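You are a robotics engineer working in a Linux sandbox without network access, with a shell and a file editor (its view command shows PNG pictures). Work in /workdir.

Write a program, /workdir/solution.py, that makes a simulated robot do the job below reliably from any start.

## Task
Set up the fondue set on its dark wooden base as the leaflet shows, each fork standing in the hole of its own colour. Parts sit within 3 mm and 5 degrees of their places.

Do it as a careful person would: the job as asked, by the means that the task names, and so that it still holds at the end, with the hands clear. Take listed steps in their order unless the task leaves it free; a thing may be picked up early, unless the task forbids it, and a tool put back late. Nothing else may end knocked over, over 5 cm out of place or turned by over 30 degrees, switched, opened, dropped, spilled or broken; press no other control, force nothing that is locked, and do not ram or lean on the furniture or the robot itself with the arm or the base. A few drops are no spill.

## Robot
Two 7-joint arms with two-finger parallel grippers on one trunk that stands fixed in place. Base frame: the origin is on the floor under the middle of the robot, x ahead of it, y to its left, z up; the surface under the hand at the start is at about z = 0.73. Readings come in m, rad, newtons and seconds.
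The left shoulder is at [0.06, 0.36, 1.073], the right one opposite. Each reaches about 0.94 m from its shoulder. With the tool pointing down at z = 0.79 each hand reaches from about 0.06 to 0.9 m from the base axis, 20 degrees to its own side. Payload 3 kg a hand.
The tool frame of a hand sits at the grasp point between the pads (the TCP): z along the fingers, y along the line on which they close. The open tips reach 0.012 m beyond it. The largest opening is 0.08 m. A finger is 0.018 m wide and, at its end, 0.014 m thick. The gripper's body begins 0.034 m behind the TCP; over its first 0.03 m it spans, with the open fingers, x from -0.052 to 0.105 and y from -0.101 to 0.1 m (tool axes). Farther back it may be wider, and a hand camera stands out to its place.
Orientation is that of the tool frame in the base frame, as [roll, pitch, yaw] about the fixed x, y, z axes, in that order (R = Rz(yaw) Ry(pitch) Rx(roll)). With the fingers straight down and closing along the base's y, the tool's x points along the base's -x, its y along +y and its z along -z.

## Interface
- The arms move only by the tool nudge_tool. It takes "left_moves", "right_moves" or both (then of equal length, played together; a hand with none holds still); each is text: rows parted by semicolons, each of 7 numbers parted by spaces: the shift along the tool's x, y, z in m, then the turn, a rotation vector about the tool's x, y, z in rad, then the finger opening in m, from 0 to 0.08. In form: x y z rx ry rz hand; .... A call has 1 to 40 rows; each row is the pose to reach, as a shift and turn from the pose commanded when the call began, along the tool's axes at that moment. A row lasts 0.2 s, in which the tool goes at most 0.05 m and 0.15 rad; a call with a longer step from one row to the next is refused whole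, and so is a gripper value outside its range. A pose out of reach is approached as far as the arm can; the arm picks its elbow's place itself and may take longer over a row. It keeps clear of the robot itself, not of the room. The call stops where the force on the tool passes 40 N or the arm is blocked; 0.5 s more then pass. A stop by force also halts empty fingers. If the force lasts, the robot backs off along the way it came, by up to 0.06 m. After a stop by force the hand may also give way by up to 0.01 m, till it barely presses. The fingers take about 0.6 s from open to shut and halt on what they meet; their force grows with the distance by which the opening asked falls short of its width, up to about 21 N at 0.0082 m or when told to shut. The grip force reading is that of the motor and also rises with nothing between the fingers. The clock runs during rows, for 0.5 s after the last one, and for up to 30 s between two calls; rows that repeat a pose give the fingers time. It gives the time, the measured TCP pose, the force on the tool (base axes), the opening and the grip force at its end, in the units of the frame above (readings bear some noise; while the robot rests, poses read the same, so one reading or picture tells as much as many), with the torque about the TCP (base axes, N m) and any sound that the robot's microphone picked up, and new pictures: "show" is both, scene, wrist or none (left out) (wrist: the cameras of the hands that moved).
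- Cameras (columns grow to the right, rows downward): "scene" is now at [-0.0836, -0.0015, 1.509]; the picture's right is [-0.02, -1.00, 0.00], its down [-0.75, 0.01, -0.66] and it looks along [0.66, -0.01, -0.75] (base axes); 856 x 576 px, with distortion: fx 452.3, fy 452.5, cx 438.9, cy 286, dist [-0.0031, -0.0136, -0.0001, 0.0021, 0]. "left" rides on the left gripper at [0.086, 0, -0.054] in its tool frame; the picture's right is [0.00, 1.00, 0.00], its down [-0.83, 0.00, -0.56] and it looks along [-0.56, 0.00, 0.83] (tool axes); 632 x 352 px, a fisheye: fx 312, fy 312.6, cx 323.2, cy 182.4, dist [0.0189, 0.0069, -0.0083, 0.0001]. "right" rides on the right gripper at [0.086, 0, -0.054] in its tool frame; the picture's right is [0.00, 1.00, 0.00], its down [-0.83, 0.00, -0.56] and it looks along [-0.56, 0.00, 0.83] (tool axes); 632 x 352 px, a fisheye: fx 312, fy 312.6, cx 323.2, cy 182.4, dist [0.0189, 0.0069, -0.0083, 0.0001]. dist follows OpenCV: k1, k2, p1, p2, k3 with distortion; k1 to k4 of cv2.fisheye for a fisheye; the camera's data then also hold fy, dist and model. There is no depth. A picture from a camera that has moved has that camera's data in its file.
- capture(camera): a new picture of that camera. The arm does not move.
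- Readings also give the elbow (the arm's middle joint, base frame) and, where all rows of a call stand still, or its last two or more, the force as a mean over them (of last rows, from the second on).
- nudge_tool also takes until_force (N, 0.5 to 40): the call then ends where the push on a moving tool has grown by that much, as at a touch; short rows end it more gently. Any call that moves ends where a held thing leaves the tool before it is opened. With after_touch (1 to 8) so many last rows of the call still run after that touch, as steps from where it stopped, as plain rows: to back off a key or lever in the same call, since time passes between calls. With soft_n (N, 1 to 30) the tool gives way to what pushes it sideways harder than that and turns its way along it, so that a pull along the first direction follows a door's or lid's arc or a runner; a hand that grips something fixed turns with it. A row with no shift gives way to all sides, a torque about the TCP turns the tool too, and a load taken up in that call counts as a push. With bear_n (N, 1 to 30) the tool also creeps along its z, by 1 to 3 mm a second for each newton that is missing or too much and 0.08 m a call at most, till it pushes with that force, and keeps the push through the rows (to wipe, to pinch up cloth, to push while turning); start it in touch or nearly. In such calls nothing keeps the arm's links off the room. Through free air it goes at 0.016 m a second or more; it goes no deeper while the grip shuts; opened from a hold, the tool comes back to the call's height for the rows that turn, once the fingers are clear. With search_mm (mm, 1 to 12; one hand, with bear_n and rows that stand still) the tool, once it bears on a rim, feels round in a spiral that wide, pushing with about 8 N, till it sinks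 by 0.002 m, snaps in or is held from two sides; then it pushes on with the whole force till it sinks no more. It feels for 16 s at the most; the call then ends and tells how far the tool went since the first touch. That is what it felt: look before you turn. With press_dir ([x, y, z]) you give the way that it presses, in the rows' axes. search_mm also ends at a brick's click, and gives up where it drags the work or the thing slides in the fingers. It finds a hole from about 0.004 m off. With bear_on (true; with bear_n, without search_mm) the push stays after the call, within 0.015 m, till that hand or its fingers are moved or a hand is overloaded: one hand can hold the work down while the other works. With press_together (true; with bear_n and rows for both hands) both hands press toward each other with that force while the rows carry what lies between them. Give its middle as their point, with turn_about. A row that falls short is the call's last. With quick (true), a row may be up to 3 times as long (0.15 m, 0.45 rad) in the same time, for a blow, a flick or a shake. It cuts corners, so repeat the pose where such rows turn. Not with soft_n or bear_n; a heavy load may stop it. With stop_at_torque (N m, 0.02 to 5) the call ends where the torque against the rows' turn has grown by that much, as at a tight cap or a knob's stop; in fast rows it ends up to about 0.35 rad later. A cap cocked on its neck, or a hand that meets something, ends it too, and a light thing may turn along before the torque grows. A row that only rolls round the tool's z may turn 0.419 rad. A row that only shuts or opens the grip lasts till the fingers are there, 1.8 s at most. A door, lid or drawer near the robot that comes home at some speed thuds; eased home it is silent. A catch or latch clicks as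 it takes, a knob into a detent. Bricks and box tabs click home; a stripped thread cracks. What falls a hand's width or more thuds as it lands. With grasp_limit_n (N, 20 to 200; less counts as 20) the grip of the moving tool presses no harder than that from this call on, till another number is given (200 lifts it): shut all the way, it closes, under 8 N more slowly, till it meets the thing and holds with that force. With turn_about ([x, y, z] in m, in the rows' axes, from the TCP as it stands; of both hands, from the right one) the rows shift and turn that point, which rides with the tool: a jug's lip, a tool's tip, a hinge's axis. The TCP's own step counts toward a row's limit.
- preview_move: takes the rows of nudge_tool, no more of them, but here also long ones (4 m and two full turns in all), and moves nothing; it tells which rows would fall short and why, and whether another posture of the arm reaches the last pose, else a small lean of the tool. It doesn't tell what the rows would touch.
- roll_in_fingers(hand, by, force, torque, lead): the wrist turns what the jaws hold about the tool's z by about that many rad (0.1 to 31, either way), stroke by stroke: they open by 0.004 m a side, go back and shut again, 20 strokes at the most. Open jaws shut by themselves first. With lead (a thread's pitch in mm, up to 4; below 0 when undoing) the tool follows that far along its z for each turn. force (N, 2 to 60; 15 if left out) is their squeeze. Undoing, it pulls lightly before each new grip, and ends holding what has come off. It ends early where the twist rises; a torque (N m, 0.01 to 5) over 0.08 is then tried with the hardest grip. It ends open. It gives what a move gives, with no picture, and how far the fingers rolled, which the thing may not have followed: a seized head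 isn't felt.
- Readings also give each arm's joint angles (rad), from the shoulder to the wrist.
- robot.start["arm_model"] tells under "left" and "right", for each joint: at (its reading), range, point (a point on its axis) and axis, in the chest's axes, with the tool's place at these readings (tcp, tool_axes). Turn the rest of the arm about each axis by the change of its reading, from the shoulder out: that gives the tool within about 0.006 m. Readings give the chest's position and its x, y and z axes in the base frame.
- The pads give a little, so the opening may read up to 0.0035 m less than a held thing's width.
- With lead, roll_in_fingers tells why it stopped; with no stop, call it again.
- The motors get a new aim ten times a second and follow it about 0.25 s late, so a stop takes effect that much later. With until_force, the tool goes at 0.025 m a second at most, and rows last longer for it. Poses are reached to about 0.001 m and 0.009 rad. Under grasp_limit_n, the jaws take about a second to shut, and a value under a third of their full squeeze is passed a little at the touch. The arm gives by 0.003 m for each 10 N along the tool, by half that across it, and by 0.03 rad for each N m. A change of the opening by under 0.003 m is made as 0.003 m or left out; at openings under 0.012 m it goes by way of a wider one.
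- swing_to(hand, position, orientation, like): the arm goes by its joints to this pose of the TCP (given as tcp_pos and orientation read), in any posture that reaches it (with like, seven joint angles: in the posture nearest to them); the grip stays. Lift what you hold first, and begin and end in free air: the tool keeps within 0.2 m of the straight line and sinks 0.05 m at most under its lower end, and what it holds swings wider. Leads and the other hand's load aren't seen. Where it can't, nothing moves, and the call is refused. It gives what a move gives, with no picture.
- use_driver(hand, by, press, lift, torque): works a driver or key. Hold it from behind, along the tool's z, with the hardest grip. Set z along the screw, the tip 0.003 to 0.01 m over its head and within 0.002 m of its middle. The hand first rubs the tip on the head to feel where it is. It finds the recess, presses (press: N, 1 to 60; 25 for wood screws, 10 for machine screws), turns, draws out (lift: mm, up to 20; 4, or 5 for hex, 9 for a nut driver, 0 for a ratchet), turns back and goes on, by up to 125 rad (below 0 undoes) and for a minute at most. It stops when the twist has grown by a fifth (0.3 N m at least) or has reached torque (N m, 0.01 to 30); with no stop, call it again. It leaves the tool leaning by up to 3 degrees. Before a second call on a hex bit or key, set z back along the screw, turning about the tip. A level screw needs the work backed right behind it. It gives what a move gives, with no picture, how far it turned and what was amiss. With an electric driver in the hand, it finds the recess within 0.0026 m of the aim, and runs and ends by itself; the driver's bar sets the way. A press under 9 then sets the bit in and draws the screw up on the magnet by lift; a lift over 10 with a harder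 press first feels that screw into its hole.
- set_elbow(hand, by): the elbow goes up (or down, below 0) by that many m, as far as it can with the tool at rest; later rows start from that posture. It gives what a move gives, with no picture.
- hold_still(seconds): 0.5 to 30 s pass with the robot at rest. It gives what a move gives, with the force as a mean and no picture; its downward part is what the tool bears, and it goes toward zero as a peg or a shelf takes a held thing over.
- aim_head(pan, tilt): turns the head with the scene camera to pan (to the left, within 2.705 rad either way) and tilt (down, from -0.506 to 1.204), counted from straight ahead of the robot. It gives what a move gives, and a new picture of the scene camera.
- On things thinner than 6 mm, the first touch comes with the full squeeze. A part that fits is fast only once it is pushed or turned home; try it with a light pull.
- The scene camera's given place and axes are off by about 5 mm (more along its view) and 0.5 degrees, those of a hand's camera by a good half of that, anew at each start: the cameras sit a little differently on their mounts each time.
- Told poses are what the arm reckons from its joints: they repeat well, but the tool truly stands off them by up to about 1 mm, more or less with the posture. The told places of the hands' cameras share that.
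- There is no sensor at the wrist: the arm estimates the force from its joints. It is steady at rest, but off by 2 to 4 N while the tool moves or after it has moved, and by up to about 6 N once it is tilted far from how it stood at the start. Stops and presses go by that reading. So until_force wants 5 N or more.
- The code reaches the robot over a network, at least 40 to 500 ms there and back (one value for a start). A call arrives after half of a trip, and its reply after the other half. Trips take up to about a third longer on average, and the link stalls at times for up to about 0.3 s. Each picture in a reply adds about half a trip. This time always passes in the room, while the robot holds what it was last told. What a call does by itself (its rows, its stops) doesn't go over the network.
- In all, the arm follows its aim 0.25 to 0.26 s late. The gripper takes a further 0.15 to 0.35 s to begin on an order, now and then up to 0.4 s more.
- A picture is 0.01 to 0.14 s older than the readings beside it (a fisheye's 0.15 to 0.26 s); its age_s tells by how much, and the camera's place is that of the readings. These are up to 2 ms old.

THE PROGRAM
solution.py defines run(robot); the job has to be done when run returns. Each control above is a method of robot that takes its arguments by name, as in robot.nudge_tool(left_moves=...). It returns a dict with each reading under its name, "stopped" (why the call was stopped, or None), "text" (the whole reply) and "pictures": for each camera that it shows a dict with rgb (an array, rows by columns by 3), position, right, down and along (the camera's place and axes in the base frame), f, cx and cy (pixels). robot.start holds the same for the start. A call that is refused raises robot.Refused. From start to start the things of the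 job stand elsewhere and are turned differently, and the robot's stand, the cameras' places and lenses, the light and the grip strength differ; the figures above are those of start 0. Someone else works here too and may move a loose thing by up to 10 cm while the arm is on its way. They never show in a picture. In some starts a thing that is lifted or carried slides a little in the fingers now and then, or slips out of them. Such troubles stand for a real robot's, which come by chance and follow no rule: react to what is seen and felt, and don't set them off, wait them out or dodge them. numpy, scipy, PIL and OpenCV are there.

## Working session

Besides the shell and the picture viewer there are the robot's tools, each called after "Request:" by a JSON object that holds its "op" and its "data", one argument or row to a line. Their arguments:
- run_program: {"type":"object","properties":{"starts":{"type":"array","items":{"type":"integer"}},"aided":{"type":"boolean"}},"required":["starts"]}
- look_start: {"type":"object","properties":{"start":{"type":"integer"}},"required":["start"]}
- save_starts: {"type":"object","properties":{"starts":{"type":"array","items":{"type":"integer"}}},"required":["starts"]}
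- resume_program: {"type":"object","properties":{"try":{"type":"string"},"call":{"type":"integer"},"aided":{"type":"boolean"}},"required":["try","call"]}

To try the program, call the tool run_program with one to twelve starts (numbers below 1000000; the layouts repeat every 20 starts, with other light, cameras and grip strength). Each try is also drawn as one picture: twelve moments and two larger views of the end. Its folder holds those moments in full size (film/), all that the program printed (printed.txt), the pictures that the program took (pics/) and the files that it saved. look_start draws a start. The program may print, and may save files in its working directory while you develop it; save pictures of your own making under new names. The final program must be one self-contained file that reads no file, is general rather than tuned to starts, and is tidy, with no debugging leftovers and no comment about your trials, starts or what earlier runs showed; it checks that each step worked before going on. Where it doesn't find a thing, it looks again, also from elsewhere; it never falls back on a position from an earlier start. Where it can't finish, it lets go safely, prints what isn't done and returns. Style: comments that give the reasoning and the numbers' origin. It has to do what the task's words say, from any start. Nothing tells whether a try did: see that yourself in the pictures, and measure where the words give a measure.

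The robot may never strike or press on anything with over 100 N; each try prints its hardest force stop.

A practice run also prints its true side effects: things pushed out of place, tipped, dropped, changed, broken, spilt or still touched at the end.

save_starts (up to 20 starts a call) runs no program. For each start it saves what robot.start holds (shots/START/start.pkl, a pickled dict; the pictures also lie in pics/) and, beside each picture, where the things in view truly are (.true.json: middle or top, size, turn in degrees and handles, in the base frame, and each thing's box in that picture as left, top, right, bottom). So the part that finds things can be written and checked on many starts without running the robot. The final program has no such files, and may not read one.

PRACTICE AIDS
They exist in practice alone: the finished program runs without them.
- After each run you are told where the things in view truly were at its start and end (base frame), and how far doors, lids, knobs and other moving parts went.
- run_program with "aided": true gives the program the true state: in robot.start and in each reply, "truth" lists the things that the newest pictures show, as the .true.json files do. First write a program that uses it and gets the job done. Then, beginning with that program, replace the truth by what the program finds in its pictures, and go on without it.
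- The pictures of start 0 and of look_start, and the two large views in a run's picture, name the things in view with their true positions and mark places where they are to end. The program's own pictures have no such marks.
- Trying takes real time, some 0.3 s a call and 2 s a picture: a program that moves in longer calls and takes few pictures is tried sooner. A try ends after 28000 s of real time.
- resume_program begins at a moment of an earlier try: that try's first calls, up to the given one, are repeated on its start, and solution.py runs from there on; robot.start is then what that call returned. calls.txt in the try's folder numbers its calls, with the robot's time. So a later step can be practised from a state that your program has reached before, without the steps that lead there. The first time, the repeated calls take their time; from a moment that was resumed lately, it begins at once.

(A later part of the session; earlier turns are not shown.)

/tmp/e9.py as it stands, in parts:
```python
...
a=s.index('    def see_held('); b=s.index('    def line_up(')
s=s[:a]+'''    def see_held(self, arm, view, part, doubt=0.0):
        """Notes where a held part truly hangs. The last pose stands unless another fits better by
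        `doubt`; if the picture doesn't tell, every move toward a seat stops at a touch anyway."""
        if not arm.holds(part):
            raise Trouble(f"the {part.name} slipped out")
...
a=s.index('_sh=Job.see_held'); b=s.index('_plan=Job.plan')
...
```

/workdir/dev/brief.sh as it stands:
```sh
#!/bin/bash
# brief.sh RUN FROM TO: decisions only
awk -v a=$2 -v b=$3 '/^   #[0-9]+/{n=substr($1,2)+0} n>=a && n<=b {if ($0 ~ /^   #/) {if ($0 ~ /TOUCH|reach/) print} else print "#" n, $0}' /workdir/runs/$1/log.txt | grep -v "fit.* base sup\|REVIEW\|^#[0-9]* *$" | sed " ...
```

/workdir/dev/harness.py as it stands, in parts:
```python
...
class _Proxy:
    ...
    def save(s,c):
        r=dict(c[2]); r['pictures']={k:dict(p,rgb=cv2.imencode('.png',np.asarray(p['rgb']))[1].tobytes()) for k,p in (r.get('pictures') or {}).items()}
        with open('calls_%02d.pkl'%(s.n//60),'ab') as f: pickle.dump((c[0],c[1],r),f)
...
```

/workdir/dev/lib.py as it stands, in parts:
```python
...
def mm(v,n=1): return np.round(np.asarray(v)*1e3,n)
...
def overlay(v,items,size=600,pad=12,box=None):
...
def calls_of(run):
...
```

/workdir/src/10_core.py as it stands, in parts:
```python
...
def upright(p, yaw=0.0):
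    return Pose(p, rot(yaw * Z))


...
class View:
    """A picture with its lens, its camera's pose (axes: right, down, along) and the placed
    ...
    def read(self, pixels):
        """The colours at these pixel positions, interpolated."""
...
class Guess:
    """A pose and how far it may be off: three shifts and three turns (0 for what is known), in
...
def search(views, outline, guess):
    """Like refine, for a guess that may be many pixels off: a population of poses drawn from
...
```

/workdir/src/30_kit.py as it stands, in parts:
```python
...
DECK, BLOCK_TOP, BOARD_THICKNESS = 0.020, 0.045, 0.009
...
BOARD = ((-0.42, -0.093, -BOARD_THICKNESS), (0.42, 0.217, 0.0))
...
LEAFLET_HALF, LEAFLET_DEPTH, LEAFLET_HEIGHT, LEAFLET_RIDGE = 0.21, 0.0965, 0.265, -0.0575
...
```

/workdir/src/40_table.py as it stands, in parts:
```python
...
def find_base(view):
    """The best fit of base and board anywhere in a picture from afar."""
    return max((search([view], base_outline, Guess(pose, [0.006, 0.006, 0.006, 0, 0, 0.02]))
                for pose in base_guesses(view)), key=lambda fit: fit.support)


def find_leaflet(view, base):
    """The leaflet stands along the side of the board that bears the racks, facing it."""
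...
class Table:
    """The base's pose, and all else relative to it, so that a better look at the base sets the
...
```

```bash
cd /workdir; dev/brief.sh 025_start211 0 45 170; echo ------; dev/brief.sh 025_start218 25 75 170
```

```text
# SURVEY 
# calib left 0.97 [-2.7 2.8 2.9] [ 0.0003 -0.0011 -0.0009]
#2 calib left 0.97 [-2.7 2.8 2.9] [ 0.0003 -0.0011 -0.0009]
#2 calib right 0.79 [-1.8 -0.7 2.8] [0.0005 0.0002 0.0011]
#4 calib right 0.93 [-1.9 -0.8 2.7] [ 0.0004 -0.0001 0.0012]
#5 find crown True 1s
#5 fit[0] crown sup 0.83 view 1.00 p [520.1 -68.1 732.2] tilt 0.5 yaw 0.1 FOUND marks 0.81/78 |  [-4.8 1.9 -6.8] tilt 0.0 yaw 90.0
#5 find ring True 4s
#5 fit[1] ring sup 0.81 view 0.96 p [ 690.6 -429.8 737.7] tilt 0.7 yaw -30.8 FOUND marks 0.72/60 |  [-4.3 0.2 -8.8] tilt 0.0 yaw 90.0
#5 find collar True 1s
#5 fit[2] collar sup 0.86 view 0.88 p [ 532.5 -349.3 732.1] tilt 0.8 yaw 0.0 FOUND |  [-4.4 0.5 -6.9] tilt 0.0 yaw 90.0
#5 find pot True 9s
#5 fit[3] pot sup 0.68 view 0.98 p [727.3 225. 729.1] tilt 1.4 yaw -33.0 FOUND marks 0.68/61 |  [ -2.8 1.3 -10.4] tilt 0.0 yaw -77.0
#5 find cup False 1s
#6 CONFIRM crown
#7 fit[5] crown sup 0.99 view 1.00 p [525.5 -71.5 740.3] tilt 0.7 yaw 0.1 marks 0.99/80 |  [ 0.3 -1.6 1.3] tilt 0.0 yaw 90.0
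#7 CONFIRM ring
#8 fit[6] ring sup 0.87 view 0.97 p [ 695.9 -431.2 746. ] tilt 0.1 yaw -30.0 marks 0.88/60 |  [ 0.9 -1.3 -0.5] tilt 0.0 yaw 90.0
#8 CONFIRM collar
#9 fit[7] collar sup 0.87 view 1.00 p [ 537.9 -350.5 739.4] tilt 0.3 yaw -0.0 |  [ 0.9 -0.6 0.4] tilt 0.0 yaw 90.0
#9 CONFIRM pot
#11 fit[8] pot sup 0.81 view 1.00 p [731.3 223.6 741.1] tilt 0.3 yaw -77.0 marks 0.92/59 |  [ 0.4 -0.2 1.6] tilt 0.0 yaw -77.0
#11 SEEK cup
#12 find cup False 1s
#14 find cup False 1s
#15 find cup False 1s
#16 find cup False 1s
#17 find cup False 0s
#19 find cup False 1s
#21 find cup False 1s
#23 find cup True 1s
#23 fit[9] cup sup 0.46 view 0.50 p [ 494.8 -215.6 745.1] tilt 3.7 yaw 0.0 FOUND |  [ 46.7 -179.1 9. ] tilt 15.0 yaw -92.0
#23 CONFIRM cup
#25 fit[10] cup sup 0.10 view 0.87 p [ 500.1 -211.5 748.3] tilt 2.8 yaw 0.0 NOSHOW |  [ 52.4 -174.9 12.3] tilt 15.0 yaw -92.0
#25 find cup False 1s
#28 find cup False 1s
#29 find cup False 1s
#32 find cup False 1s
#34 find cup False 1s
#36 find cup True 1s
#36 fit[11] cup sup 0.59 view 0.73 p [ 509.5 -502.4 735.8] tilt 30.1 yaw 0.0 FOUND |  [ 53.5 -466. -2.6] tilt 15.0 yaw -92.0
#36 CONFIRM cup
#37 fit[12] cup sup 0.05 view 1.00 p [ 498.4 -498.3 729.9] tilt 29.2 yaw 0.1 NOSHOW |  [ 42.7 -462. -8.4] tilt 15.0 yaw -92.0
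#37 find cup False 1s
#39 find cup False 1s
#41 find cup False 1s
#43 find cup False 1s
#43 Not done: the cup was not found. Not in place: all parts.
#44 END calls 44 real 213 s cpu 49 s
------
#25 fit[24] cup sup 0.66 view 0.81 p [677.6 -49.3 763.5] tilt 0.0 yaw 7.5 kept tcp [-0.9 -0.3 28. ] best 0.75 [-1.4 -0.6 0.6] |  [ 0.6 0.7 -0.5] tilt 2.0 yaw 137.0
#26 fit[26] cup sup 0.66 view 0.81 p [676.3 -49.3 763.2] tilt 0.1 yaw 7.5 kept tcp [-0.9 -0.3 28. ] best 0.73 [-1.1 -0.5 0.5] |  [ 0.3 0.7 -0.8] tilt 2.0 yaw 137.0
 #27 t120 R rows 16 {uf6} -> p [677.2 -50. 784.4] F [ 3.7 -2.2 -0.6] w 55.9 TOUCH e43/-4 
#28 fit[28] cup sup 0.74 view 0.81 p [673.9 -50.8 787.2] tilt 1.9 yaw 7.5 held tcp [ 0.2 -0.1 27.3] best 0.75 [0. 0. 0.] |  [-0.5 0.5 0.1] tilt 2.0 yaw 137.0
#29 fit[30] cup sup 0.73 view 0.81 p [676.9 -50.5 768.3] tilt 0.3 yaw 7.5 kept tcp [ 0.2 -0.1 27.3] best 0.74 [-0.1 -0.1 0.1] |  [-0.1 0.6 0.3] tilt 0.0 yaw 137.0
#30 fit[32] cup sup 0.72 view 0.81 p [676.3 -50.4 763.2] tilt 0.3 yaw 7.4 kept tcp [ 0.2 -0.1 27.3] best 0.72 [-0.2 -0.1 0.1] |  [-0.7 -0.3 0.2] tilt 0.0 yaw 137.0
 #31 t131 R rows 15 {uf6} -> p [677.6 -50. 776.9] F [ 0.8 -1.1 1. ] w 55.9 TOUCH e43/-5 
#34 fit[35] cup sup 0.88 view 1.00 p [676.7 -50.1 750.1] tilt 0.4 yaw 7.6 |  [-0.4 0. 1.1] tilt 0.0 yaw 137.0
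#34 => cup off [ 0.3 -0.3 1.1] tilt 0.3 yaw -82.5 misfit 0.4
#34 CARRY crown
#34 plan crown right score 1.00 lean 7 grip [ 0. 0. 26.] target [ 0. -0. 39.]
#36 fit[36] crown sup 0.97 view 1.00 p [496.2 60.4 738.4] tilt 0.6 yaw -1.3 marks 0.96/76 |  [-0.8 0.3 -0.6] tilt 0.0 yaw 149.0
#36 plan crown right score 0.99 lean 1 grip [ 0. 0. 25.] target [ 0. -0. 39.]
#36 GRASP crown right score 0.99 lean 1 grip [ 0. 0. 25.] target [ 0. -0. 39.]
#39 fit[37] crown sup 0.47 view 0.72 p [494. 61. 774.2] tilt 1.9 yaw -2.5 held tcp [ 0.7 -0.9 24.9] marks 0.11/40 |  [-1.6 1. -0.8] tilt 0.0 yaw 139.0
#39 INSERT crown
#41 fit[38] crown sup 0.51 view 0.72 p [675.2 -51.6 816. ] tilt 1.9 yaw -88.5 held tcp [ 0. 0.2 23.3] marks 0.07/40 |  [-0.1 0.6 1. ] tilt 2.0 yaw 52.0
#42 fit[40] crown sup 0.50 view 0.72 p [676. -49.6 793.5] tilt 0.1 yaw -90.3 kept tcp [ 0. 0.2 23.3] marks 0.09/40 |  [0. 0.4 0.5] tilt 2.0 yaw 50.0
#43 fit[42] crown sup 0.51 view 0.72 p [676.7 -49.8 787.9] tilt 0.1 yaw -90.2 kept tcp [ 0. 0.2 23.3] marks 0.13/40 |  [-0.3 0.1 0.9] tilt 2.0 yaw 50.0
 #44 t166 R rows 12 {uf6} -> p [678.6 -49.8 802.7] F [ 1.6 -1.3 1.5] w 27.2 TOUCH e0/0 
#47 fit[45] crown sup 0.98 view 1.00 p [676.2 -50. 778.8] tilt 1.0 yaw -99.5 marks 0.95/82 |  [-1. -0.1 0.8] tilt 0.0 yaw 50.0
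#47 => crown off [0.2 0.2 0.2] tilt 1.1 yaw 170.4 misfit 1.92
#47 CARRY crown
#47 plan crown right score 1.00 lean 1 grip [ 0. 0. 24.] target [ 0. -0. 39.]
#48 fit[47] crown sup 0.98 view 1.00 p [676.2 -49.9 778.9] tilt 1.2 yaw -99.4 marks 0.97/79 |  [-1.1 -0. 0.9] tilt 0.0 yaw 50.0
#48 plan crown right score 1.00 lean 1 grip [ 0. 0. 24.] target [ 0. -0. 39.]
#48 GRASP crown right score 1.00 lean 1 grip [ 0. 0. 24.] target [ 0. -0. 39.]
#51 fit[48] crown sup 0.58 view 0.70 p [677. -49. 815.5] tilt 2.6 yaw -103.3 held tcp [ 0.4 -0.8 23.8] marks 0.61/38 |  [-1.1 0.5 1.5] tilt 0.0 yaw 42.0
#51 INSERT crown
#52 fit[49] crown sup 0.59 view 0.70 p [676.6 -50. 814.1] tilt 0.3 yaw -90.0 kept tcp [ 0.4 -0.8 23.8] marks 0.58/38 |  [-0.4 0.1 1.1] tilt 3.0 yaw 56.0
#53 fit[51] crown sup 0.61 view 0.70 p [677. -49.7 794.2] tilt 0.3 yaw -90.0 kept tcp [ 0.4 -0.8 23.8] marks 0.58/38 |  [-1. 0.4 1.2] tilt 3.0 yaw 56.0
#54 fit[53] crown sup 0.55 view 0.70 p [676.4 -49.7 788.7] tilt 0.3 yaw -90.0 kept tcp [ 0.4 -0.8 23.8] marks 0.61/38 |  [-0.6 0.4 0.7] tilt 3.0 yaw 56.0
 #55 t193 R rows 13 {uf6} -> p [676.4 -49.8 803.5] F [ 1. -1.8 1.4] w 27.2 TOUCH e0/0 
#58 fit[56] crown sup 0.97 view 1.00 p [676.8 -51. 778.8] tilt 0.9 yaw -93.9 marks 0.99/80 |  [-0.2 -0.2 0.8] tilt 0.0 yaw 56.0
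#58 => crown off [-1.1 -0.5 0.4] tilt 1.0 yaw 176.0 misfit 0.83
#58 CARRY crown
#58 plan crown right score 1.00 lean 1 grip [-0. 0. 24.] target [ 0. -0. 39.]
#59 fit[58] crown sup 0.94 view 1.00 p [677.2 -51.1 778.3] tilt 1.4 yaw -93.9 marks 0.97/80 |  [ 0. -0.3 0.3] tilt 0.0 yaw 56.0
#59 plan crown right score 1.00 lean 1 grip [-0. -0. 24.] target [ 0. -0. 40.]
#59 GRASP crown right score 1.00 lean 1 grip [-0. -0. 24.] target [ 0. -0. 40.]
#62 fit[59] crown sup 0.53 view 0.72 p [677. -50.8 814.7] tilt 2.1 yaw -93.6 held tcp [-0.1 -0.1 23.5] marks 0.09/40 |  [-0.4 -0. 0.7] tilt 0.0 yaw 47.0
#62 INSERT crown
#63 fit[60] crown sup 0.51 view 0.72 p [676.8 -50.3 814.3] tilt 0.5 yaw -90.0 kept tcp [-0.1 -0.1 23.5] marks 0.09/40 |  [-0.2 0.6 0.3] tilt 2.0 yaw 50.0
#64 fit[62] crown sup 0.47 view 0.72 p [676.8 -50.5 793.5] tilt 0.5 yaw -90.0 kept tcp [-0.1 -0.1 23.5] marks 0.08/40 |  [-0.2 0.4 0.5] tilt 2.0 yaw 50.0
#65 fit[64] crown sup 0.48 view 0.72 p [675.7 -49.6 788.5] tilt 0.5 yaw -90.0 kept tcp [-0.1 -0.1 23.5] marks 0.14/40 |  [-0.3 0.3 0.5] tilt 2.0 yaw 50.0
#66 fit[66] crown sup 0.49 view 0.72 p [676.5 -50. 789.4] tilt 0.4 yaw -90.0 kept tcp [-0.1 -0.1 23.5] marks 0.08/40 |  [-0.5 -0.1 0.4] tilt 2.0 yaw 50.0
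 #67 t222 R rows 13 {uf6} -> p [678.4 -50.3 802.4] F [-1.4 -1.3 1.7] w 27.2 TOUCH e2/0 
#70 fit[69] crown sup 0.96 view 1.00 p [676.4 -50.3 778.5] tilt 0.7 yaw -99.4 marks 0.97/81 |  [-0.7 -0.3 0.5] tilt 0.0 yaw 51.0
#70 => crown off [ 0.1 -0.1 0. ] tilt 0.7 yaw 170.5 misfit 1.9
#70 CARRY crown
#70 plan crown right score 1.00 lean 1 grip [ 0. 0. 24.] target [ 0. -0. 39.]
#71 fit[71] crown sup 0.95 view 1.00 p [676.6 -50. 778.2] tilt 1.2 yaw -99.5 marks 0.97/80 |  [-0.7 -0. 0.2] tilt 0.0 yaw 51.0
#71 plan crown right score 1.00 lean 1 grip [ 0. 0. 24.] target [ 0. -0. 39.]
#71 GRASP crown right score 1.00 lean 1 grip [ 0. 0. 24.] target [ 0. -0. 39.]
#74 fit[72] crown sup 0.53 view 0.70 p [678.1 -50. 815.2] tilt 2.0 yaw -99.2 held tcp [ 0.3 -0.7 23.3] marks 0.12/40 |  [-0.3 -0.1 1.1] tilt 1.0 yaw 41.0
#74 INSERT crown
#75 fit[73] crown sup 0.49 view 0.70 p [675.8 -50.6 814.7] tilt 0.2 yaw -90.1 kept tcp [ 0.3 -0.7 23.3] marks 0.06/40 |  [-0.1 0.3 0.7] tilt 2.0 yaw 50.0
```

```bash
cd /workdir; cat dev/lib.py | cut -c1-260; cat dev/st.py; cat dev/pics.py; python dev/pics.py 025_start211 "[5,7,12,15,16,17]" 630 2
```

```text
import pickle,sys,glob,json,time
from PIL import Image,ImageDraw
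for f in sorted(glob.glob('/workdir/src/*.py')): exec(compile(open(f).read(),f,'exec'))
CUP,CROWN,LEG,RING,POT,COLLAR,FORK=Cup(),Crown(),Leg(),Ring(),Pot(),Collar(),Fork()
np.set_printoptions(suppress=True,linewidth=200)
def mm(v,n=1): return np.round(np.asarray(v)*1e3,n)
def matched(v,outline,pose,reach=2):
    e,n,_=edges_in_sight(v,outline,pose); P=v.project(pose(e.points)); f,w=match_edges(v,P,n,e.contrast,reach); return e,P,n,f,w
def overlay(v,items,size=600,pad=12,box=None):
    M=[matched(v,o,p) for o,p in items]; U=np.concatenate([m[1] for m in M]) if M else []
    if box is None:
        lo,hi=(U.min(0)-pad,U.max(0)+pad) if len(U) else (np.zeros(2),np.array(v.rgb.shape[1::-1])); c=(lo+hi)/2; h=(hi-lo).max()/2; box=[int(c[0]-h),int(c[1]-h),int(c[0]-h)+int(2*h),int(c[1]-h)+int(2*h)]
    k=size/(box[2]-box[0]); im=Image.fromarray(v.rgb.astype(np.uint8)).crop(box).resize((size,int(k*(box[3]-box[1]))),Image.BICUBIC); D=ImageDraw.Draw(im)
    r=1.3 if k>1.5 else .6
    for e,P,n,f,w in M:
        for u,o in zip(P,(w>0.3)&(np.abs(np.sum((f-P)*n,1))<1)): x,y=(u+.5-box[:2])*k; D.ellipse((x-r,y-r,x+r,y+r),fill=(0,255,0) if o else (255,0,255))
    return im.rotate(180) if v.fisheye else im
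def sheet(ims,cols,out='/tmp/a.png',tags=None):
    w=max(i.width for i in ims);h=max(i.height for i in ims); W=Image.new('RGB',(w*cols,h*-(-len(ims)//cols)))
    for k,i in enumerate(ims):
        if tags: ImageDraw.Draw(i).text((3,3),str(tags[k]),fill=(255,255,0))
        W.paste(i,((k%cols)*w,(k//cols)*h))
    W.save(out)
class FakeRobot:
    def __init__(s,start): s.start=start; s.Refused=KeyError
def start_of(n): return pickle.load(open(f'/workdir/shots/{n}/start.pkl','rb'))
def truth_of(n):
    T=[]
    for c in ['scene','left','right']:
        for t in json.load(open(f'/workdir/shots/{n}/pics/000_{c}.true.json'))['things']:
            if not any(u['name']==t['name'] and u['centre']==t['centre'] for u in T): T.append(t)
    return T
NAMES={'burner cup':CUP,'burner crown':CROWN,'stand leg':LEG,'pot ring':RING,'cheese pot':POT,'splash collar':COLLAR,'fondue fork':FORK}
def piece_fit(obs,kind,fixed=()):
    """obs: (view,pose). Joint fit of a radial and axial offset per outline piece, poses free."""
    rows=[];n=len(kind.edges(Z)); J=[];r=[];W=[];cnt=np.zeros(n)
    for oi,(v,pose) in enumerate(obs):
        eye=pose.inv()(v.pose.p)
        for pi,pc in enumerate(kind.edges(eye)):
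            pc=pc.only(~kind.hides(pc.points,eye)); e,P,nn,f,w=matched(v,lambda _:pc,pose,3)
            if not len(P): continue
            d=np.sum((f-P)*nn,1); j=np.zeros((len(P),2*n+6*len(obs))); s=lambda q:np.sum((v.project(q)-P)*nn,1)/1e-5
            j[:,2*pi]=s(pose(e.points+1e-5*unit(e.outward*[1,1,0]))); j[:,2*pi+1]=s(pose(e.points+1e-5*Z))
            for a in range(6): j[:,2*n+6*oi+a]=s(pose.stepped(1e-5*np.eye(6)[a])(e.points))
            J.append(j);r.append(d);W.append(w);cnt[pi]+=len(d); rows+= [pi]*len(d)
    J=np.concatenate(J);r=np.concatenate(r);W=np.concatenate(W);rows=np.array(rows); x=np.zeros(J.shape[1])
    sg=np.r_[np.full(2*n,.002),np.tile([.003,.003,.003,.05,.05,.05],len(obs))]; sg[list(fixed)]=1e-6
    for sc in (2,1.5,1,.7,.5,.5):
        w=W/(1+((r-J@x)/sc)**2)**2; x=np.linalg.solve(J.T@(w[:,None]*J)+np.diag(sg**-2.),J.T@(w*r))
    for pi in range(n): m=rows==pi; print('   piece',pi,'out %+.2f z %+.2f'%tuple(x[2*pi:2*pi+2]*1e3),'n',m.sum(),'sup %.2f'%np.mean(W[m]*(np.abs(r-J@x)[m]<1)),'mad %.2f'%np.median(np.abs(r-J@x)[m]))
def true_base(n):
    T=truth_of(n%20)+truth_of(n%20+20); b=[t for t in T if t['name']=='pot ring'][0]
    return upright([*b['centre'][:2],0.739],np.radians(b['yaw']))@Pose([0.33,0.018,0])
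def true_things(n):
    T=[]
    for t in truth_of(n%20)+truth_of(n%20+20):
        if not any(u['name']==t['name'] and np.linalg.norm(np.subtract(u['centre'],t['centre']))<.01 for u in T): T.append(t)
    return T
def calls_of(run):
    out=[]
    for n in sorted(glob.glob(f'/workdir/runs/{run}/calls_*.pkl')):
        f=open(n,'rb')
        while True:
            try: out.append(pickle.load(f))
            except EOFError: break
    for c in out:
        for p in c[2]['pictures'].values(): p['rgb']=cv2.imdecode(np.frombuffer(p['rgb'],np.uint8),-1)
    return out
def fits_of(run):
    out=[];f=open(glob.glob(f'/workdir/runs/{run}/fits.pkl')[0],'rb')
    while True:
        try: out.append(pickle.load(f))
        except EOFError: return out
def pose_of(r,s): return Pose(r[s+'_tcp_pos'],Rotation.from_euler('xyz',r[s+'_orientation']).as_matrix())
def view_of(C,f):
    r=C[f['call']][2]; cam=Pose(*f['cam']); pic=min((p for k,p in r['pictures'].items()),key=lambda p:np.linalg.norm(p['position']-cam.p)); v=View(pic); v.pose=cam
    v.screens=[(Pose(p,R),Solid(t,b)) for p,R,t,b in f['screens']]; return v
KINDS={k.name:k for k in NAMES.values()}
def part_of(f):
    k=type(KINDS[f['name']])()
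    if f.get('tint') is not None: k.tint=f['tint']
    k.askew=f.get('askew',False); k.pose=None if f.get('held') else Pose(); k.gripped=Pose(R=f.get('gR'))
    return k
def outline_of(f): return base_marks if f['name']=='base' else part_of(f).outline
def guess_of(f): return Guess(Pose(*f['guess']),f['sigma'],Pose(*f['frame']))
exec(open('/workdir/dev/lib.py').read())
def _zp(p): return None if p is None else Pose(*p)
def job_at(run,n,call=None,C=None):
    """Job restored from state_n, arms read from `call`."""
    C=C or calls_of(run); s=Job(FakeRobot(C[0][2]))
    d=pickle.load(open(f'/workdir/runs/{run}/state_%03d.pkl'%n,'rb')); T=s.table=Table(_zp(d['base']),Pose()); T.leaflet=_zp(d['leaflet']); T.clutter=d['clutter']; s.head_error=_zp(d['head'])
    k=call or n
    while 'left_tcp_pos' not in C[k][2]: k-=1
    for a,(m,o) in zip(s.arms,d['arms']): a.mount_error=_zp(m); a.opening=o; a.take_readings(C[k][2])
    T.parts=[globals()[q['kind']](_zp(q['pose'])) for q in d['parts']]
    for p,q in zip(T.parts,d['parts']): p.seat=_zp(q['seat']); p.tint=q['tint']; p.allowed=q['allowed']; p.lost=q['lost']; p.fallen=q['fallen']; p.askew=q.get('askew',False); p.rests_on=[T.parts[i] for i in q['rests']]
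    s.steps=[T.parts[i] for i in d['steps']]
    return s,C
def draw_map(T,H,paths=(),out='/tmp/a.png',rods=()):
    h=H.heights[120:400,180:620]; im=cv2.applyColorMap(np.clip((h-.72)/.3*255,0,255).astype(np.uint8),cv2.COLORMAP_VIRIDIS); im=cv2.resize(im,None,fx=2,fy=2,interpolation=cv2.INTER_NEAREST)
    px=lambda p:np.int32(np.column_stack([(p[:,1]+1)/.0025-180,p[:,0]/.0025-120])*2)
    for p,c in zip(paths,[(0,0,255),(255,255,255),(0,255,255),(255,0,255),(0,128,255),(255,255,0)]*9): cv2.polylines(im,[px(np.array(p))],False,c,1,cv2.LINE_AA)
    for p in rods: cv2.polylines(im,[px(np.array(p))],False,(0,0,255),2,cv2.LINE_AA); cv2.circle(im,tuple(map(int,px(np.array(p))[0])),4,(255,255,255),-1)
    im=im[::-1,::-1]
    if out: cv2.imwrite(out,im)
    return im
# pics.py RUN "[calls]" [width] [cols] : the pictures of these calls -> /tmp/a.png
import sys; exec(open('/workdir/dev/lib.py').read())
a=sys.argv; C=None; ims=[];tags=[]; w=int(a[3]) if len(a)>3 else 500
for run,calls in zip(a[1].split(','),eval(a[2]) if ',' in a[1] else [eval(a[2])]):
  C=calls_of(run)
  for c in calls:
    while not C[c][2]['pictures']: c+=1
    k,p=list(C[c][2]['pictures'].items())[0]; im=Image.fromarray(p['rgb']); im=im.rotate(180) if k!='scene' else im
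    ims.append(im.resize((w,w*im.height//im.width),Image.LANCZOS)); tags.append('%s #%d'%(run[-3:],c))
sheet(ims,int(a[4]) if len(a)>4 else 3,tags=tags)
```

View /tmp/a.png

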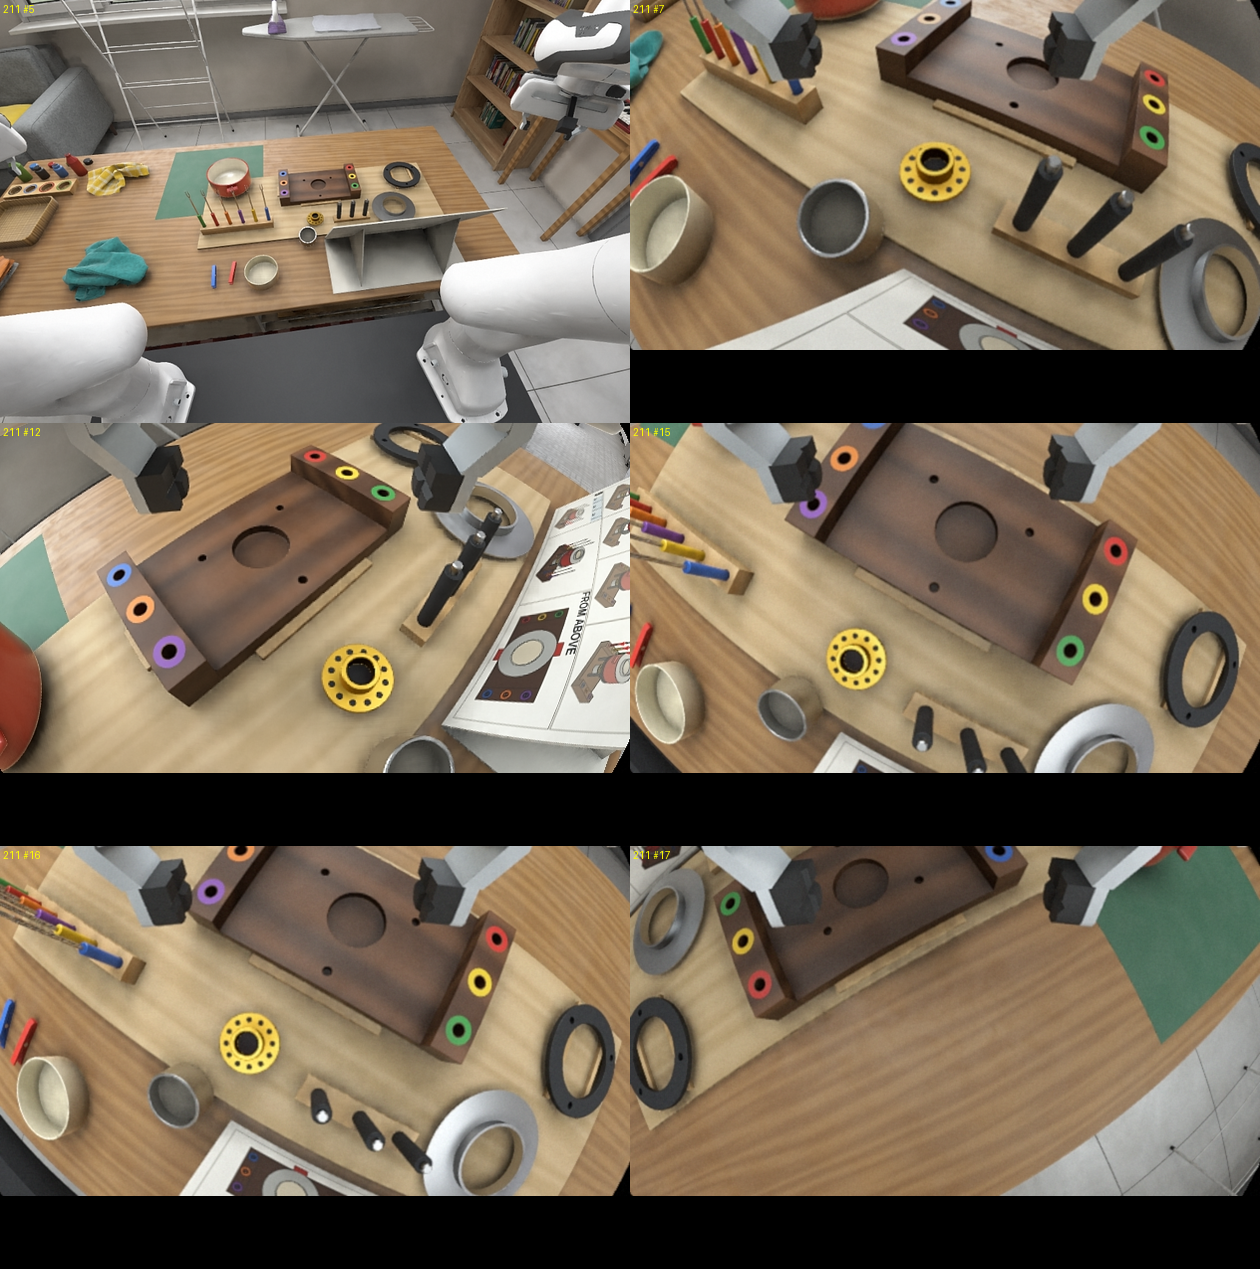

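```bash
cd /workdir; cat > dev/t_survey.py <<'EOF'
# t_survey.py RUN [call]: head survey offline
exec(open('/workdir/dev/lib.py').read())
C=calls_of(sys.argv[1]); c=int(sys.argv[2]) if len(sys.argv)>2 else 5
v=View(C[c][2]['pictures']['scene']); f=find_base(v); T=Table(f.pose,find_leaflet(v,f.pose))
print('base',mm(f.pose.p),f.support,'leaflet',mm((T.base@T.leaflet).p),np.degrees((T.base@T.leaflet).yaw))
side = BOARD[1][1] + LEAFLET_DEPTH + 0.01
for x in np.linspace(-0.3, 0.3, 7):
    g=search([v],leaflet_outline,Guess(f.pose @ upright((x, side, -BOARD_THICKNESS), np.pi), [0.04, 0.02, 0, 0, 0, 0.05])); print(round(x,2),mm(g.pose.p),round(np.degrees(g.pose.yaw),1),round(g.support,2),round(g.in_view,2))
overlay(v,[(leaflet_outline,T.base@T.leaflet),(base_outline,T.base)],size=900,box=[230,170,750,440]).save('/tmp/a.png')
EOF
python dev/t_survey.py 025_start211
```

```text
base [672.  -98.4 731.6] 0.8606985140245044 leaflet [ 346.4 -217.1  722.6] -90.27406661017558
-0.3 [ 350.  -297.8  722.6] -89.0 0.3 1.0
-0.2 [ 346.2 -297.5  722.6] -90.2 0.31 1.0
-0.1 [ 346.4 -217.1  722.6] -90.3 0.39 1.0
0.0 [ 346.4 -217.1  722.6] -90.3 0.4 1.0
0.1 [322.9  -9.4 722.6] -90.2 0.32 1.0
0.2 [323.6 169.6 722.6] -90.2 0.31 1.0
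0.3 [323.6 169.8 722.6] -90.2 0.31 1.0
```

View /tmp/a.png

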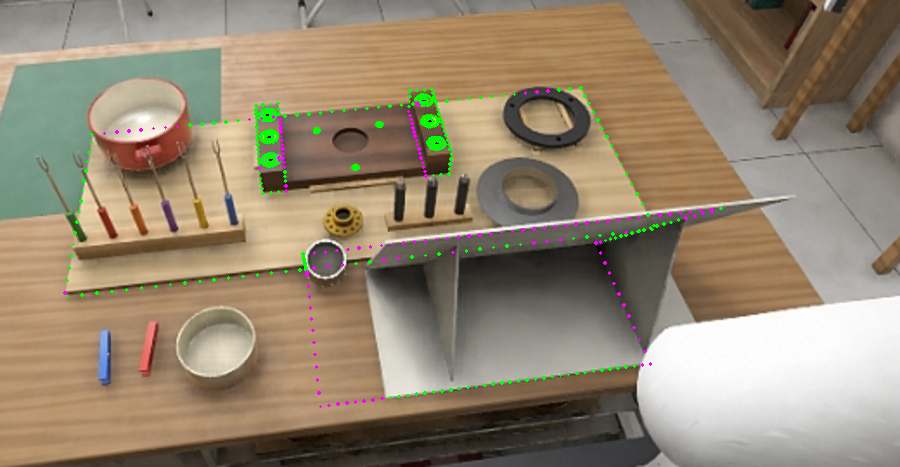

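```bash
cd /workdir; sed -n '/^class Edges/,$p' src/10_core.py
```

```text
class Edges:
    """Sample points on a model's edges, each with its tangent, outward direction and contrast."""

    FIELDS = ("points", "tangents", "outward", "contrast")

    def __init__(self, points, tangents, outward, contrast=ANY):
        self.points = np.asarray(points, float)
        self.tangents, self.outward, self.contrast = (
            np.broadcast_to(a, self.points.shape) for a in (tangents, outward, contrast))

    @staticmethod
    def join(pieces):
        return Edges(*(np.concatenate([getattr(piece, name) for piece in pieces])
                       for name in Edges.FIELDS))

    def only(self, keep):
        return Edges(*(getattr(self, name)[keep] for name in self.FIELDS))

    def placed(self, pose):
        return Edges(pose(self.points), self.tangents @ pose.R.T, self.outward @ pose.R.T,
                     self.contrast)


def circle(radius, z, contrast=ANY, count=48, at=(0, 0)):
    outward = ring_points(1, 0, count)
    return Edges(ring_points(radius, z, count, at), np.cross(Z, outward), outward, contrast)


def line(a, b, outward, contrast=ANY, count=12):
    a, b = np.array(a, float), np.array(b, float)
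    return Edges(np.linspace(a, b, count), unit(b - a), outward, contrast)


def flanks(radius, z0, z1, eye, contrast=ANY, count=12):
    """The two outlines of a cylinder about the z axis, as seen from the point `eye`. Seen end on
    they get fewer points, about one for each pixel, lest one spot of the picture count many times."""
    bearing = np.arctan2(eye[1], eye[0])
    spread = np.arccos(min(radius / max(np.hypot(eye[0], eye[1]), 1e-6), 1.0))
    pieces = []
    for side in (heading(bearing + spread), heading(bearing - spread)):
        a, b = radius * side + z0 * Z, radius * side + z1 * Z
        pixels = int(300 * np.linalg.norm(unit(a - eye) - unit(b - eye))) + 1
        pieces.append(line(a, b, side, contrast, min(count, pixels) * (spread > 0.3)))
    return Edges.join(pieces)


def rim(radius, z, wall, face, eye, contrast=ANY, crease=None, count=48):
    """Where a round wall (1: it faces outward, -1: inward) meets a flat face (1: up, -1: down).

    Where just one of the two is seen, the rim stands against the background with `contrast`;
    where both are, it is a crease, which counts only if its contrast (from face to wall) is given.
    """
    ring = circle(radius, z, count=count)
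    sight = eye - ring.points
    wall_seen, face_seen = wall * np.sum(ring.outward * sight, 1) > 0, face * sight[:, 2] > 0
    both = (wall_seen & face_seen)[:, None]
    edges = Edges(ring.points, ring.tangents, wall * ring.outward + np.where(both, -face, face) * Z,
                  np.where(both, ANY if crease is None else crease, contrast))
    return edges.only((wall_seen != face_seen) | (both[:, 0] & (crease is not None)))


def fillet(radius, z, face, rounding, eye, contrast=ANY, count=48):
    """The outline of a rounded edge between an outer wall and a face (1: up, -1: down)."""
    ring = circle(radius - rounding, z - face * rounding, count=count)
    sight = eye - ring.points
    out, up = np.sum(ring.outward * sight, 1), face * sight[:, 2]
    # The angle, from the wall's normal toward the face's, at which the line of sight grazes it.
    graze = np.arccos(np.minimum(rounding / np.hypot(out, up), 1))
    angle = wrap(np.arctan2(up, out) + np.where(out > up, graze, -graze))[:, None]
    normals = np.cos(angle) * ring.outward + np.sin(angle) * face * Z
    edges = Edges(ring.points + rounding * normals, unit(np.cross(normals, sight)), normals, contrast)
    return edges.only((angle[:, 0] > 0) & (angle[:, 0] < np.pi / 2))


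def box_outline(low, high, eye, contrast=ANY, gap=0.004, rounding=0.0):
    """The edges of a box that stand against the background; they may be rounded."""
    low, high, axes = np.add(low, rounding), np.subtract(high, rounding), np.eye(3)
    pieces = []
    for i, j, k in ((0, 1, 2), (1, 2, 0), (2, 0, 1)):
        for sj, sk in itertools.product((-1, 1), repeat=2):
            corner = sj * axes[j] + sk * axes[k]
            middle = (low + high + corner * (high - low)) / 2
            if (sj * (eye - middle)[j] > 0) != (sk * (eye - middle)[k] > 0):
                outward = unit(np.cross(axes[i], eye - middle))
                outward *= np.sign(outward @ corner)
                middle, half = middle + rounding * outward, (high - low)[i] / 2
                pieces.append(line(middle - half * axes[i], middle + half * axes[i], outward,
                                   contrast, int(2 * half / gap) + 1))
    return Edges.join(pieces)


def edges_in_sight(view, outline, pose):
    """The model's edges that the view can see at this pose (in the model's frame), their
    normals in the picture, and their share of all the edges that face the camera."""
    edges = outline(pose.inv()(view.pose.p))
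    seen = view.sees(pose(edges.points))
    edges = edges.only(seen)
    placed = edges.placed(pose)
    pixels = view.project(placed.points)
    along = unit(view.project(placed.points + 1e-4 * placed.tangents) - pixels)
    normals = np.column_stack([along[:, 1], -along[:, 0]])
    out = view.project(placed.points + 1e-4 * placed.outward) - pixels
    normals *= np.where(np.sum(normals * out, 1) < 0, -1, 1)[:, None]
    return edges, normals, seen.sum() / max(len(seen), 1)


def edge_rise(inner, outer, contrast):
    """The step between the colours on an edge's two sides (..., 3), and the same as a share of
    their brightness. That makes an edge in the shade count like one in the light; the 25 grey
    levels added keep the grain of dark areas from counting."""
    step = outer - inner
    size, weighted = np.sqrt(np.einsum("...c,...c", step, step)), np.abs(contrast.sum(-1)) > 1e-4
    if np.any(contrast.any(-1) & ~weighted):
        gain = np.einsum("...c,...c", tint_of(outer) - tint_of(inner), contrast)
        size *= np.where(contrast.any(-1), np.clip(gain / 0.05, 0, 1), 1)
    rise = np.where(weighted, np.einsum("...c,...c", step, contrast), size)
    return rise, rise / ((outer + inner) @ np.full(3, 1 / 6) + 25)


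def score_edges(view, pixels, normals, contrast, gap):
    """From 0 to 1, how well sets of edge points (..., n, 2) lie within `gap` pixels of edges."""
    _, strength = edge_rise(view.read(pixels - gap * normals), view.read(pixels + gap * normals),
                            contrast)
    found = np.tanh(np.maximum(strength, 0) / 0.4) * view.frames(pixels)
    return found.sum(-1) / max(len(normals), 1)


def match_edges(view, pixels, normals, contrast, reach):
    """Looks for each edge point up to `reach` pixels along its normal. Gives the pixels found
    and a weight from 0 (nothing there) to 1 (a clear edge)."""
    along = np.column_stack([-normals[:, 1], normals[:, 0]])
    steps = np.arange(-np.ceil(reach) - 1.5, np.ceil(reach) + 1.6, 0.5)
    probes = pixels[:, None] + steps[None, :, None] * normals[:, None]
    profile = np.mean([view.read(probes + s * along[:, None]) for s in (-1, 0, 1)], 0)
    rise, strength = edge_rise(profile[:, :-4], profile[:, 4:], contrast[:, None])
    steps, left, mid, right = steps[3:-3], rise[:, :-2], rise[:, 1:-1], rise[:, 2:]
    peaks = np.where((mid >= left) & (mid > right), np.maximum(strength[:, 1:-1], 0), 0)
    best = np.argmax(np.sqrt(peaks) * np.exp(-0.5 * (steps / reach) ** 2), 1)
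    rows = np.arange(len(pixels))
    a, b, c = left[rows, best], mid[rows, best], right[rows, best]
    offset = steps[best] + 0.5 * np.clip(0.5 * (a - c) / (a - 2 * b + c - 1e-9), -0.5, 0.5)
    return pixels + offset[:, None] * normals, np.clip((peaks[rows, best] - 0.04) / 0.12, 0, 1)


class Fit:
    """A fitted pose, the share of its visible edges that were found in place (support), the
    share that was visible, and a merit that also counts against straying from the guess."""

    def __init__(self, pose, support, in_view, oddness):
        self.pose, self.support, self.in_view = pose, support, in_view
        self.merit = support * min(in_view / 0.3, 1) - 0.004 * oddness


class Guess:
    """A pose and how far it may be off: three shifts and three turns (0 for what is known), in
    the axes and about the origin of `frame`, which is the pose itself if left out."""

    def __init__(self, pose, sigma, frame=None):
        self.frame = frame or pose
        self.relative = self.frame.inv() @ pose
        self.sigma = np.asarray(sigma, float)
        self.free = np.flatnonzero(self.sigma)

    def at(self, x):
        return self.frame.stepped(x) @ self.relative

    def oddness(self, x):
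        return np.sum((x[..., self.free] / self.sigma[self.free]) ** 2, -1)


def refine(views, outline, guess, x=None, reaches=(4, 2.5, 2, 1.5)):
    """Moves a model from guess.at(x) until its edges lie on those of the pictures.

    outline(eye) gives the model's edges in its own frame for a camera at `eye` in that frame.
    """
    x = np.zeros(6) if x is None else x.copy()
    free, sigma = guess.free, guess.sigma[guess.free]
    for reach in reaches:
        pose, matches, weights, shares = guess.at(x), [], [], []
        for view in views:
            edges, normals, share = edges_in_sight(view, outline, pose)
            found, weight = match_edges(view, view.project(pose(edges.points)), normals,
                                        edges.contrast, reach)
            matches.append((view, edges.points, found, normals))
            weights.append(weight)
            shares.append(share)

        def misses(x):
            pose = guess.at(x)
            return np.concatenate([np.sum((view.project(pose(points)) - found) * normals, 1)
                                   for view, points, found, normals in matches])

        weight, miss = np.concatenate(weights), misses(x)
        slopes = np.column_stack([(misses(x + 1e-5 * np.eye(6)[i]) - miss) / 1e-5 for i in free])
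        step = np.zeros(len(free))
        for scale in (reach / 2, reach / 3, reach / 4, reach / 4):
            # Neighbouring points share their errors, so each counts as good to one pixel only.
            w = weight / (1 + ((miss + slopes @ step) / scale) ** 2) ** 2
            step = -np.linalg.solve(slopes.T @ (w[:, None] * slopes) + np.diag(sigma ** -2.0),
                                    slopes.T @ (w * miss) + x[free] / sigma ** 2)
        x[free] += step
    support = np.sum(weight * (np.abs(misses(x)) < 1.0)) / max(len(weight), 1)
    return Fit(guess.at(x), support, max(shares), guess.oddness(x))


def rate(view, outline, pose):
    """The fit of a model at just this pose."""
    return refine([view], outline, Guess(pose, np.full(6, 1e-6)), reaches=(1.5,))


def search(views, outline, guess):
    """Like refine, for a guess that may be many pixels off: a population of poses drawn from
    it is bred toward the pictures' edges, and its best is refined beside the guess itself."""
    random, count, kept = np.random.default_rng(0), 500, 40
    best = np.zeros((1, 6))
    for round_, gap in enumerate((4, 4, 3, 3, 2, 2, 1.5, 1.5)):
        if round_:
            a, b, c = best[random.integers(len(best), size=(3, count))]
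            x = a + random.random((count, 1)) * (b - c) * 0.7
            x += random.normal(size=x.shape) * guess.sigma * 0.15 * 0.7 ** round_
        else:
            x = random.normal(size=(3 * count, 6)) * guess.sigma
        x = np.concatenate([best, x])
        turns, scores = Rotation.from_rotvec(x[:, 3:]).as_matrix(), -0.003 * guess.oddness(x)
        for view in views:
            edges, normals, _ = edges_in_sight(view, outline, guess.at(best[0] * (round_ > 3)))
            some = slice(None, None, len(normals) // 100 + 1)
            points = guess.frame(carried(guess.relative(edges.points[some]), x[:, :3], turns))
            scores += score_edges(view, view.project(points), normals[some], edges.contrast[some], gap)
        best = x[np.argsort(-scores)[:kept]]
    fits = [refine(views, outline, guess, x) for x in (None, best[0])]
    return max(fits, key=lambda fit: fit.merit)
```

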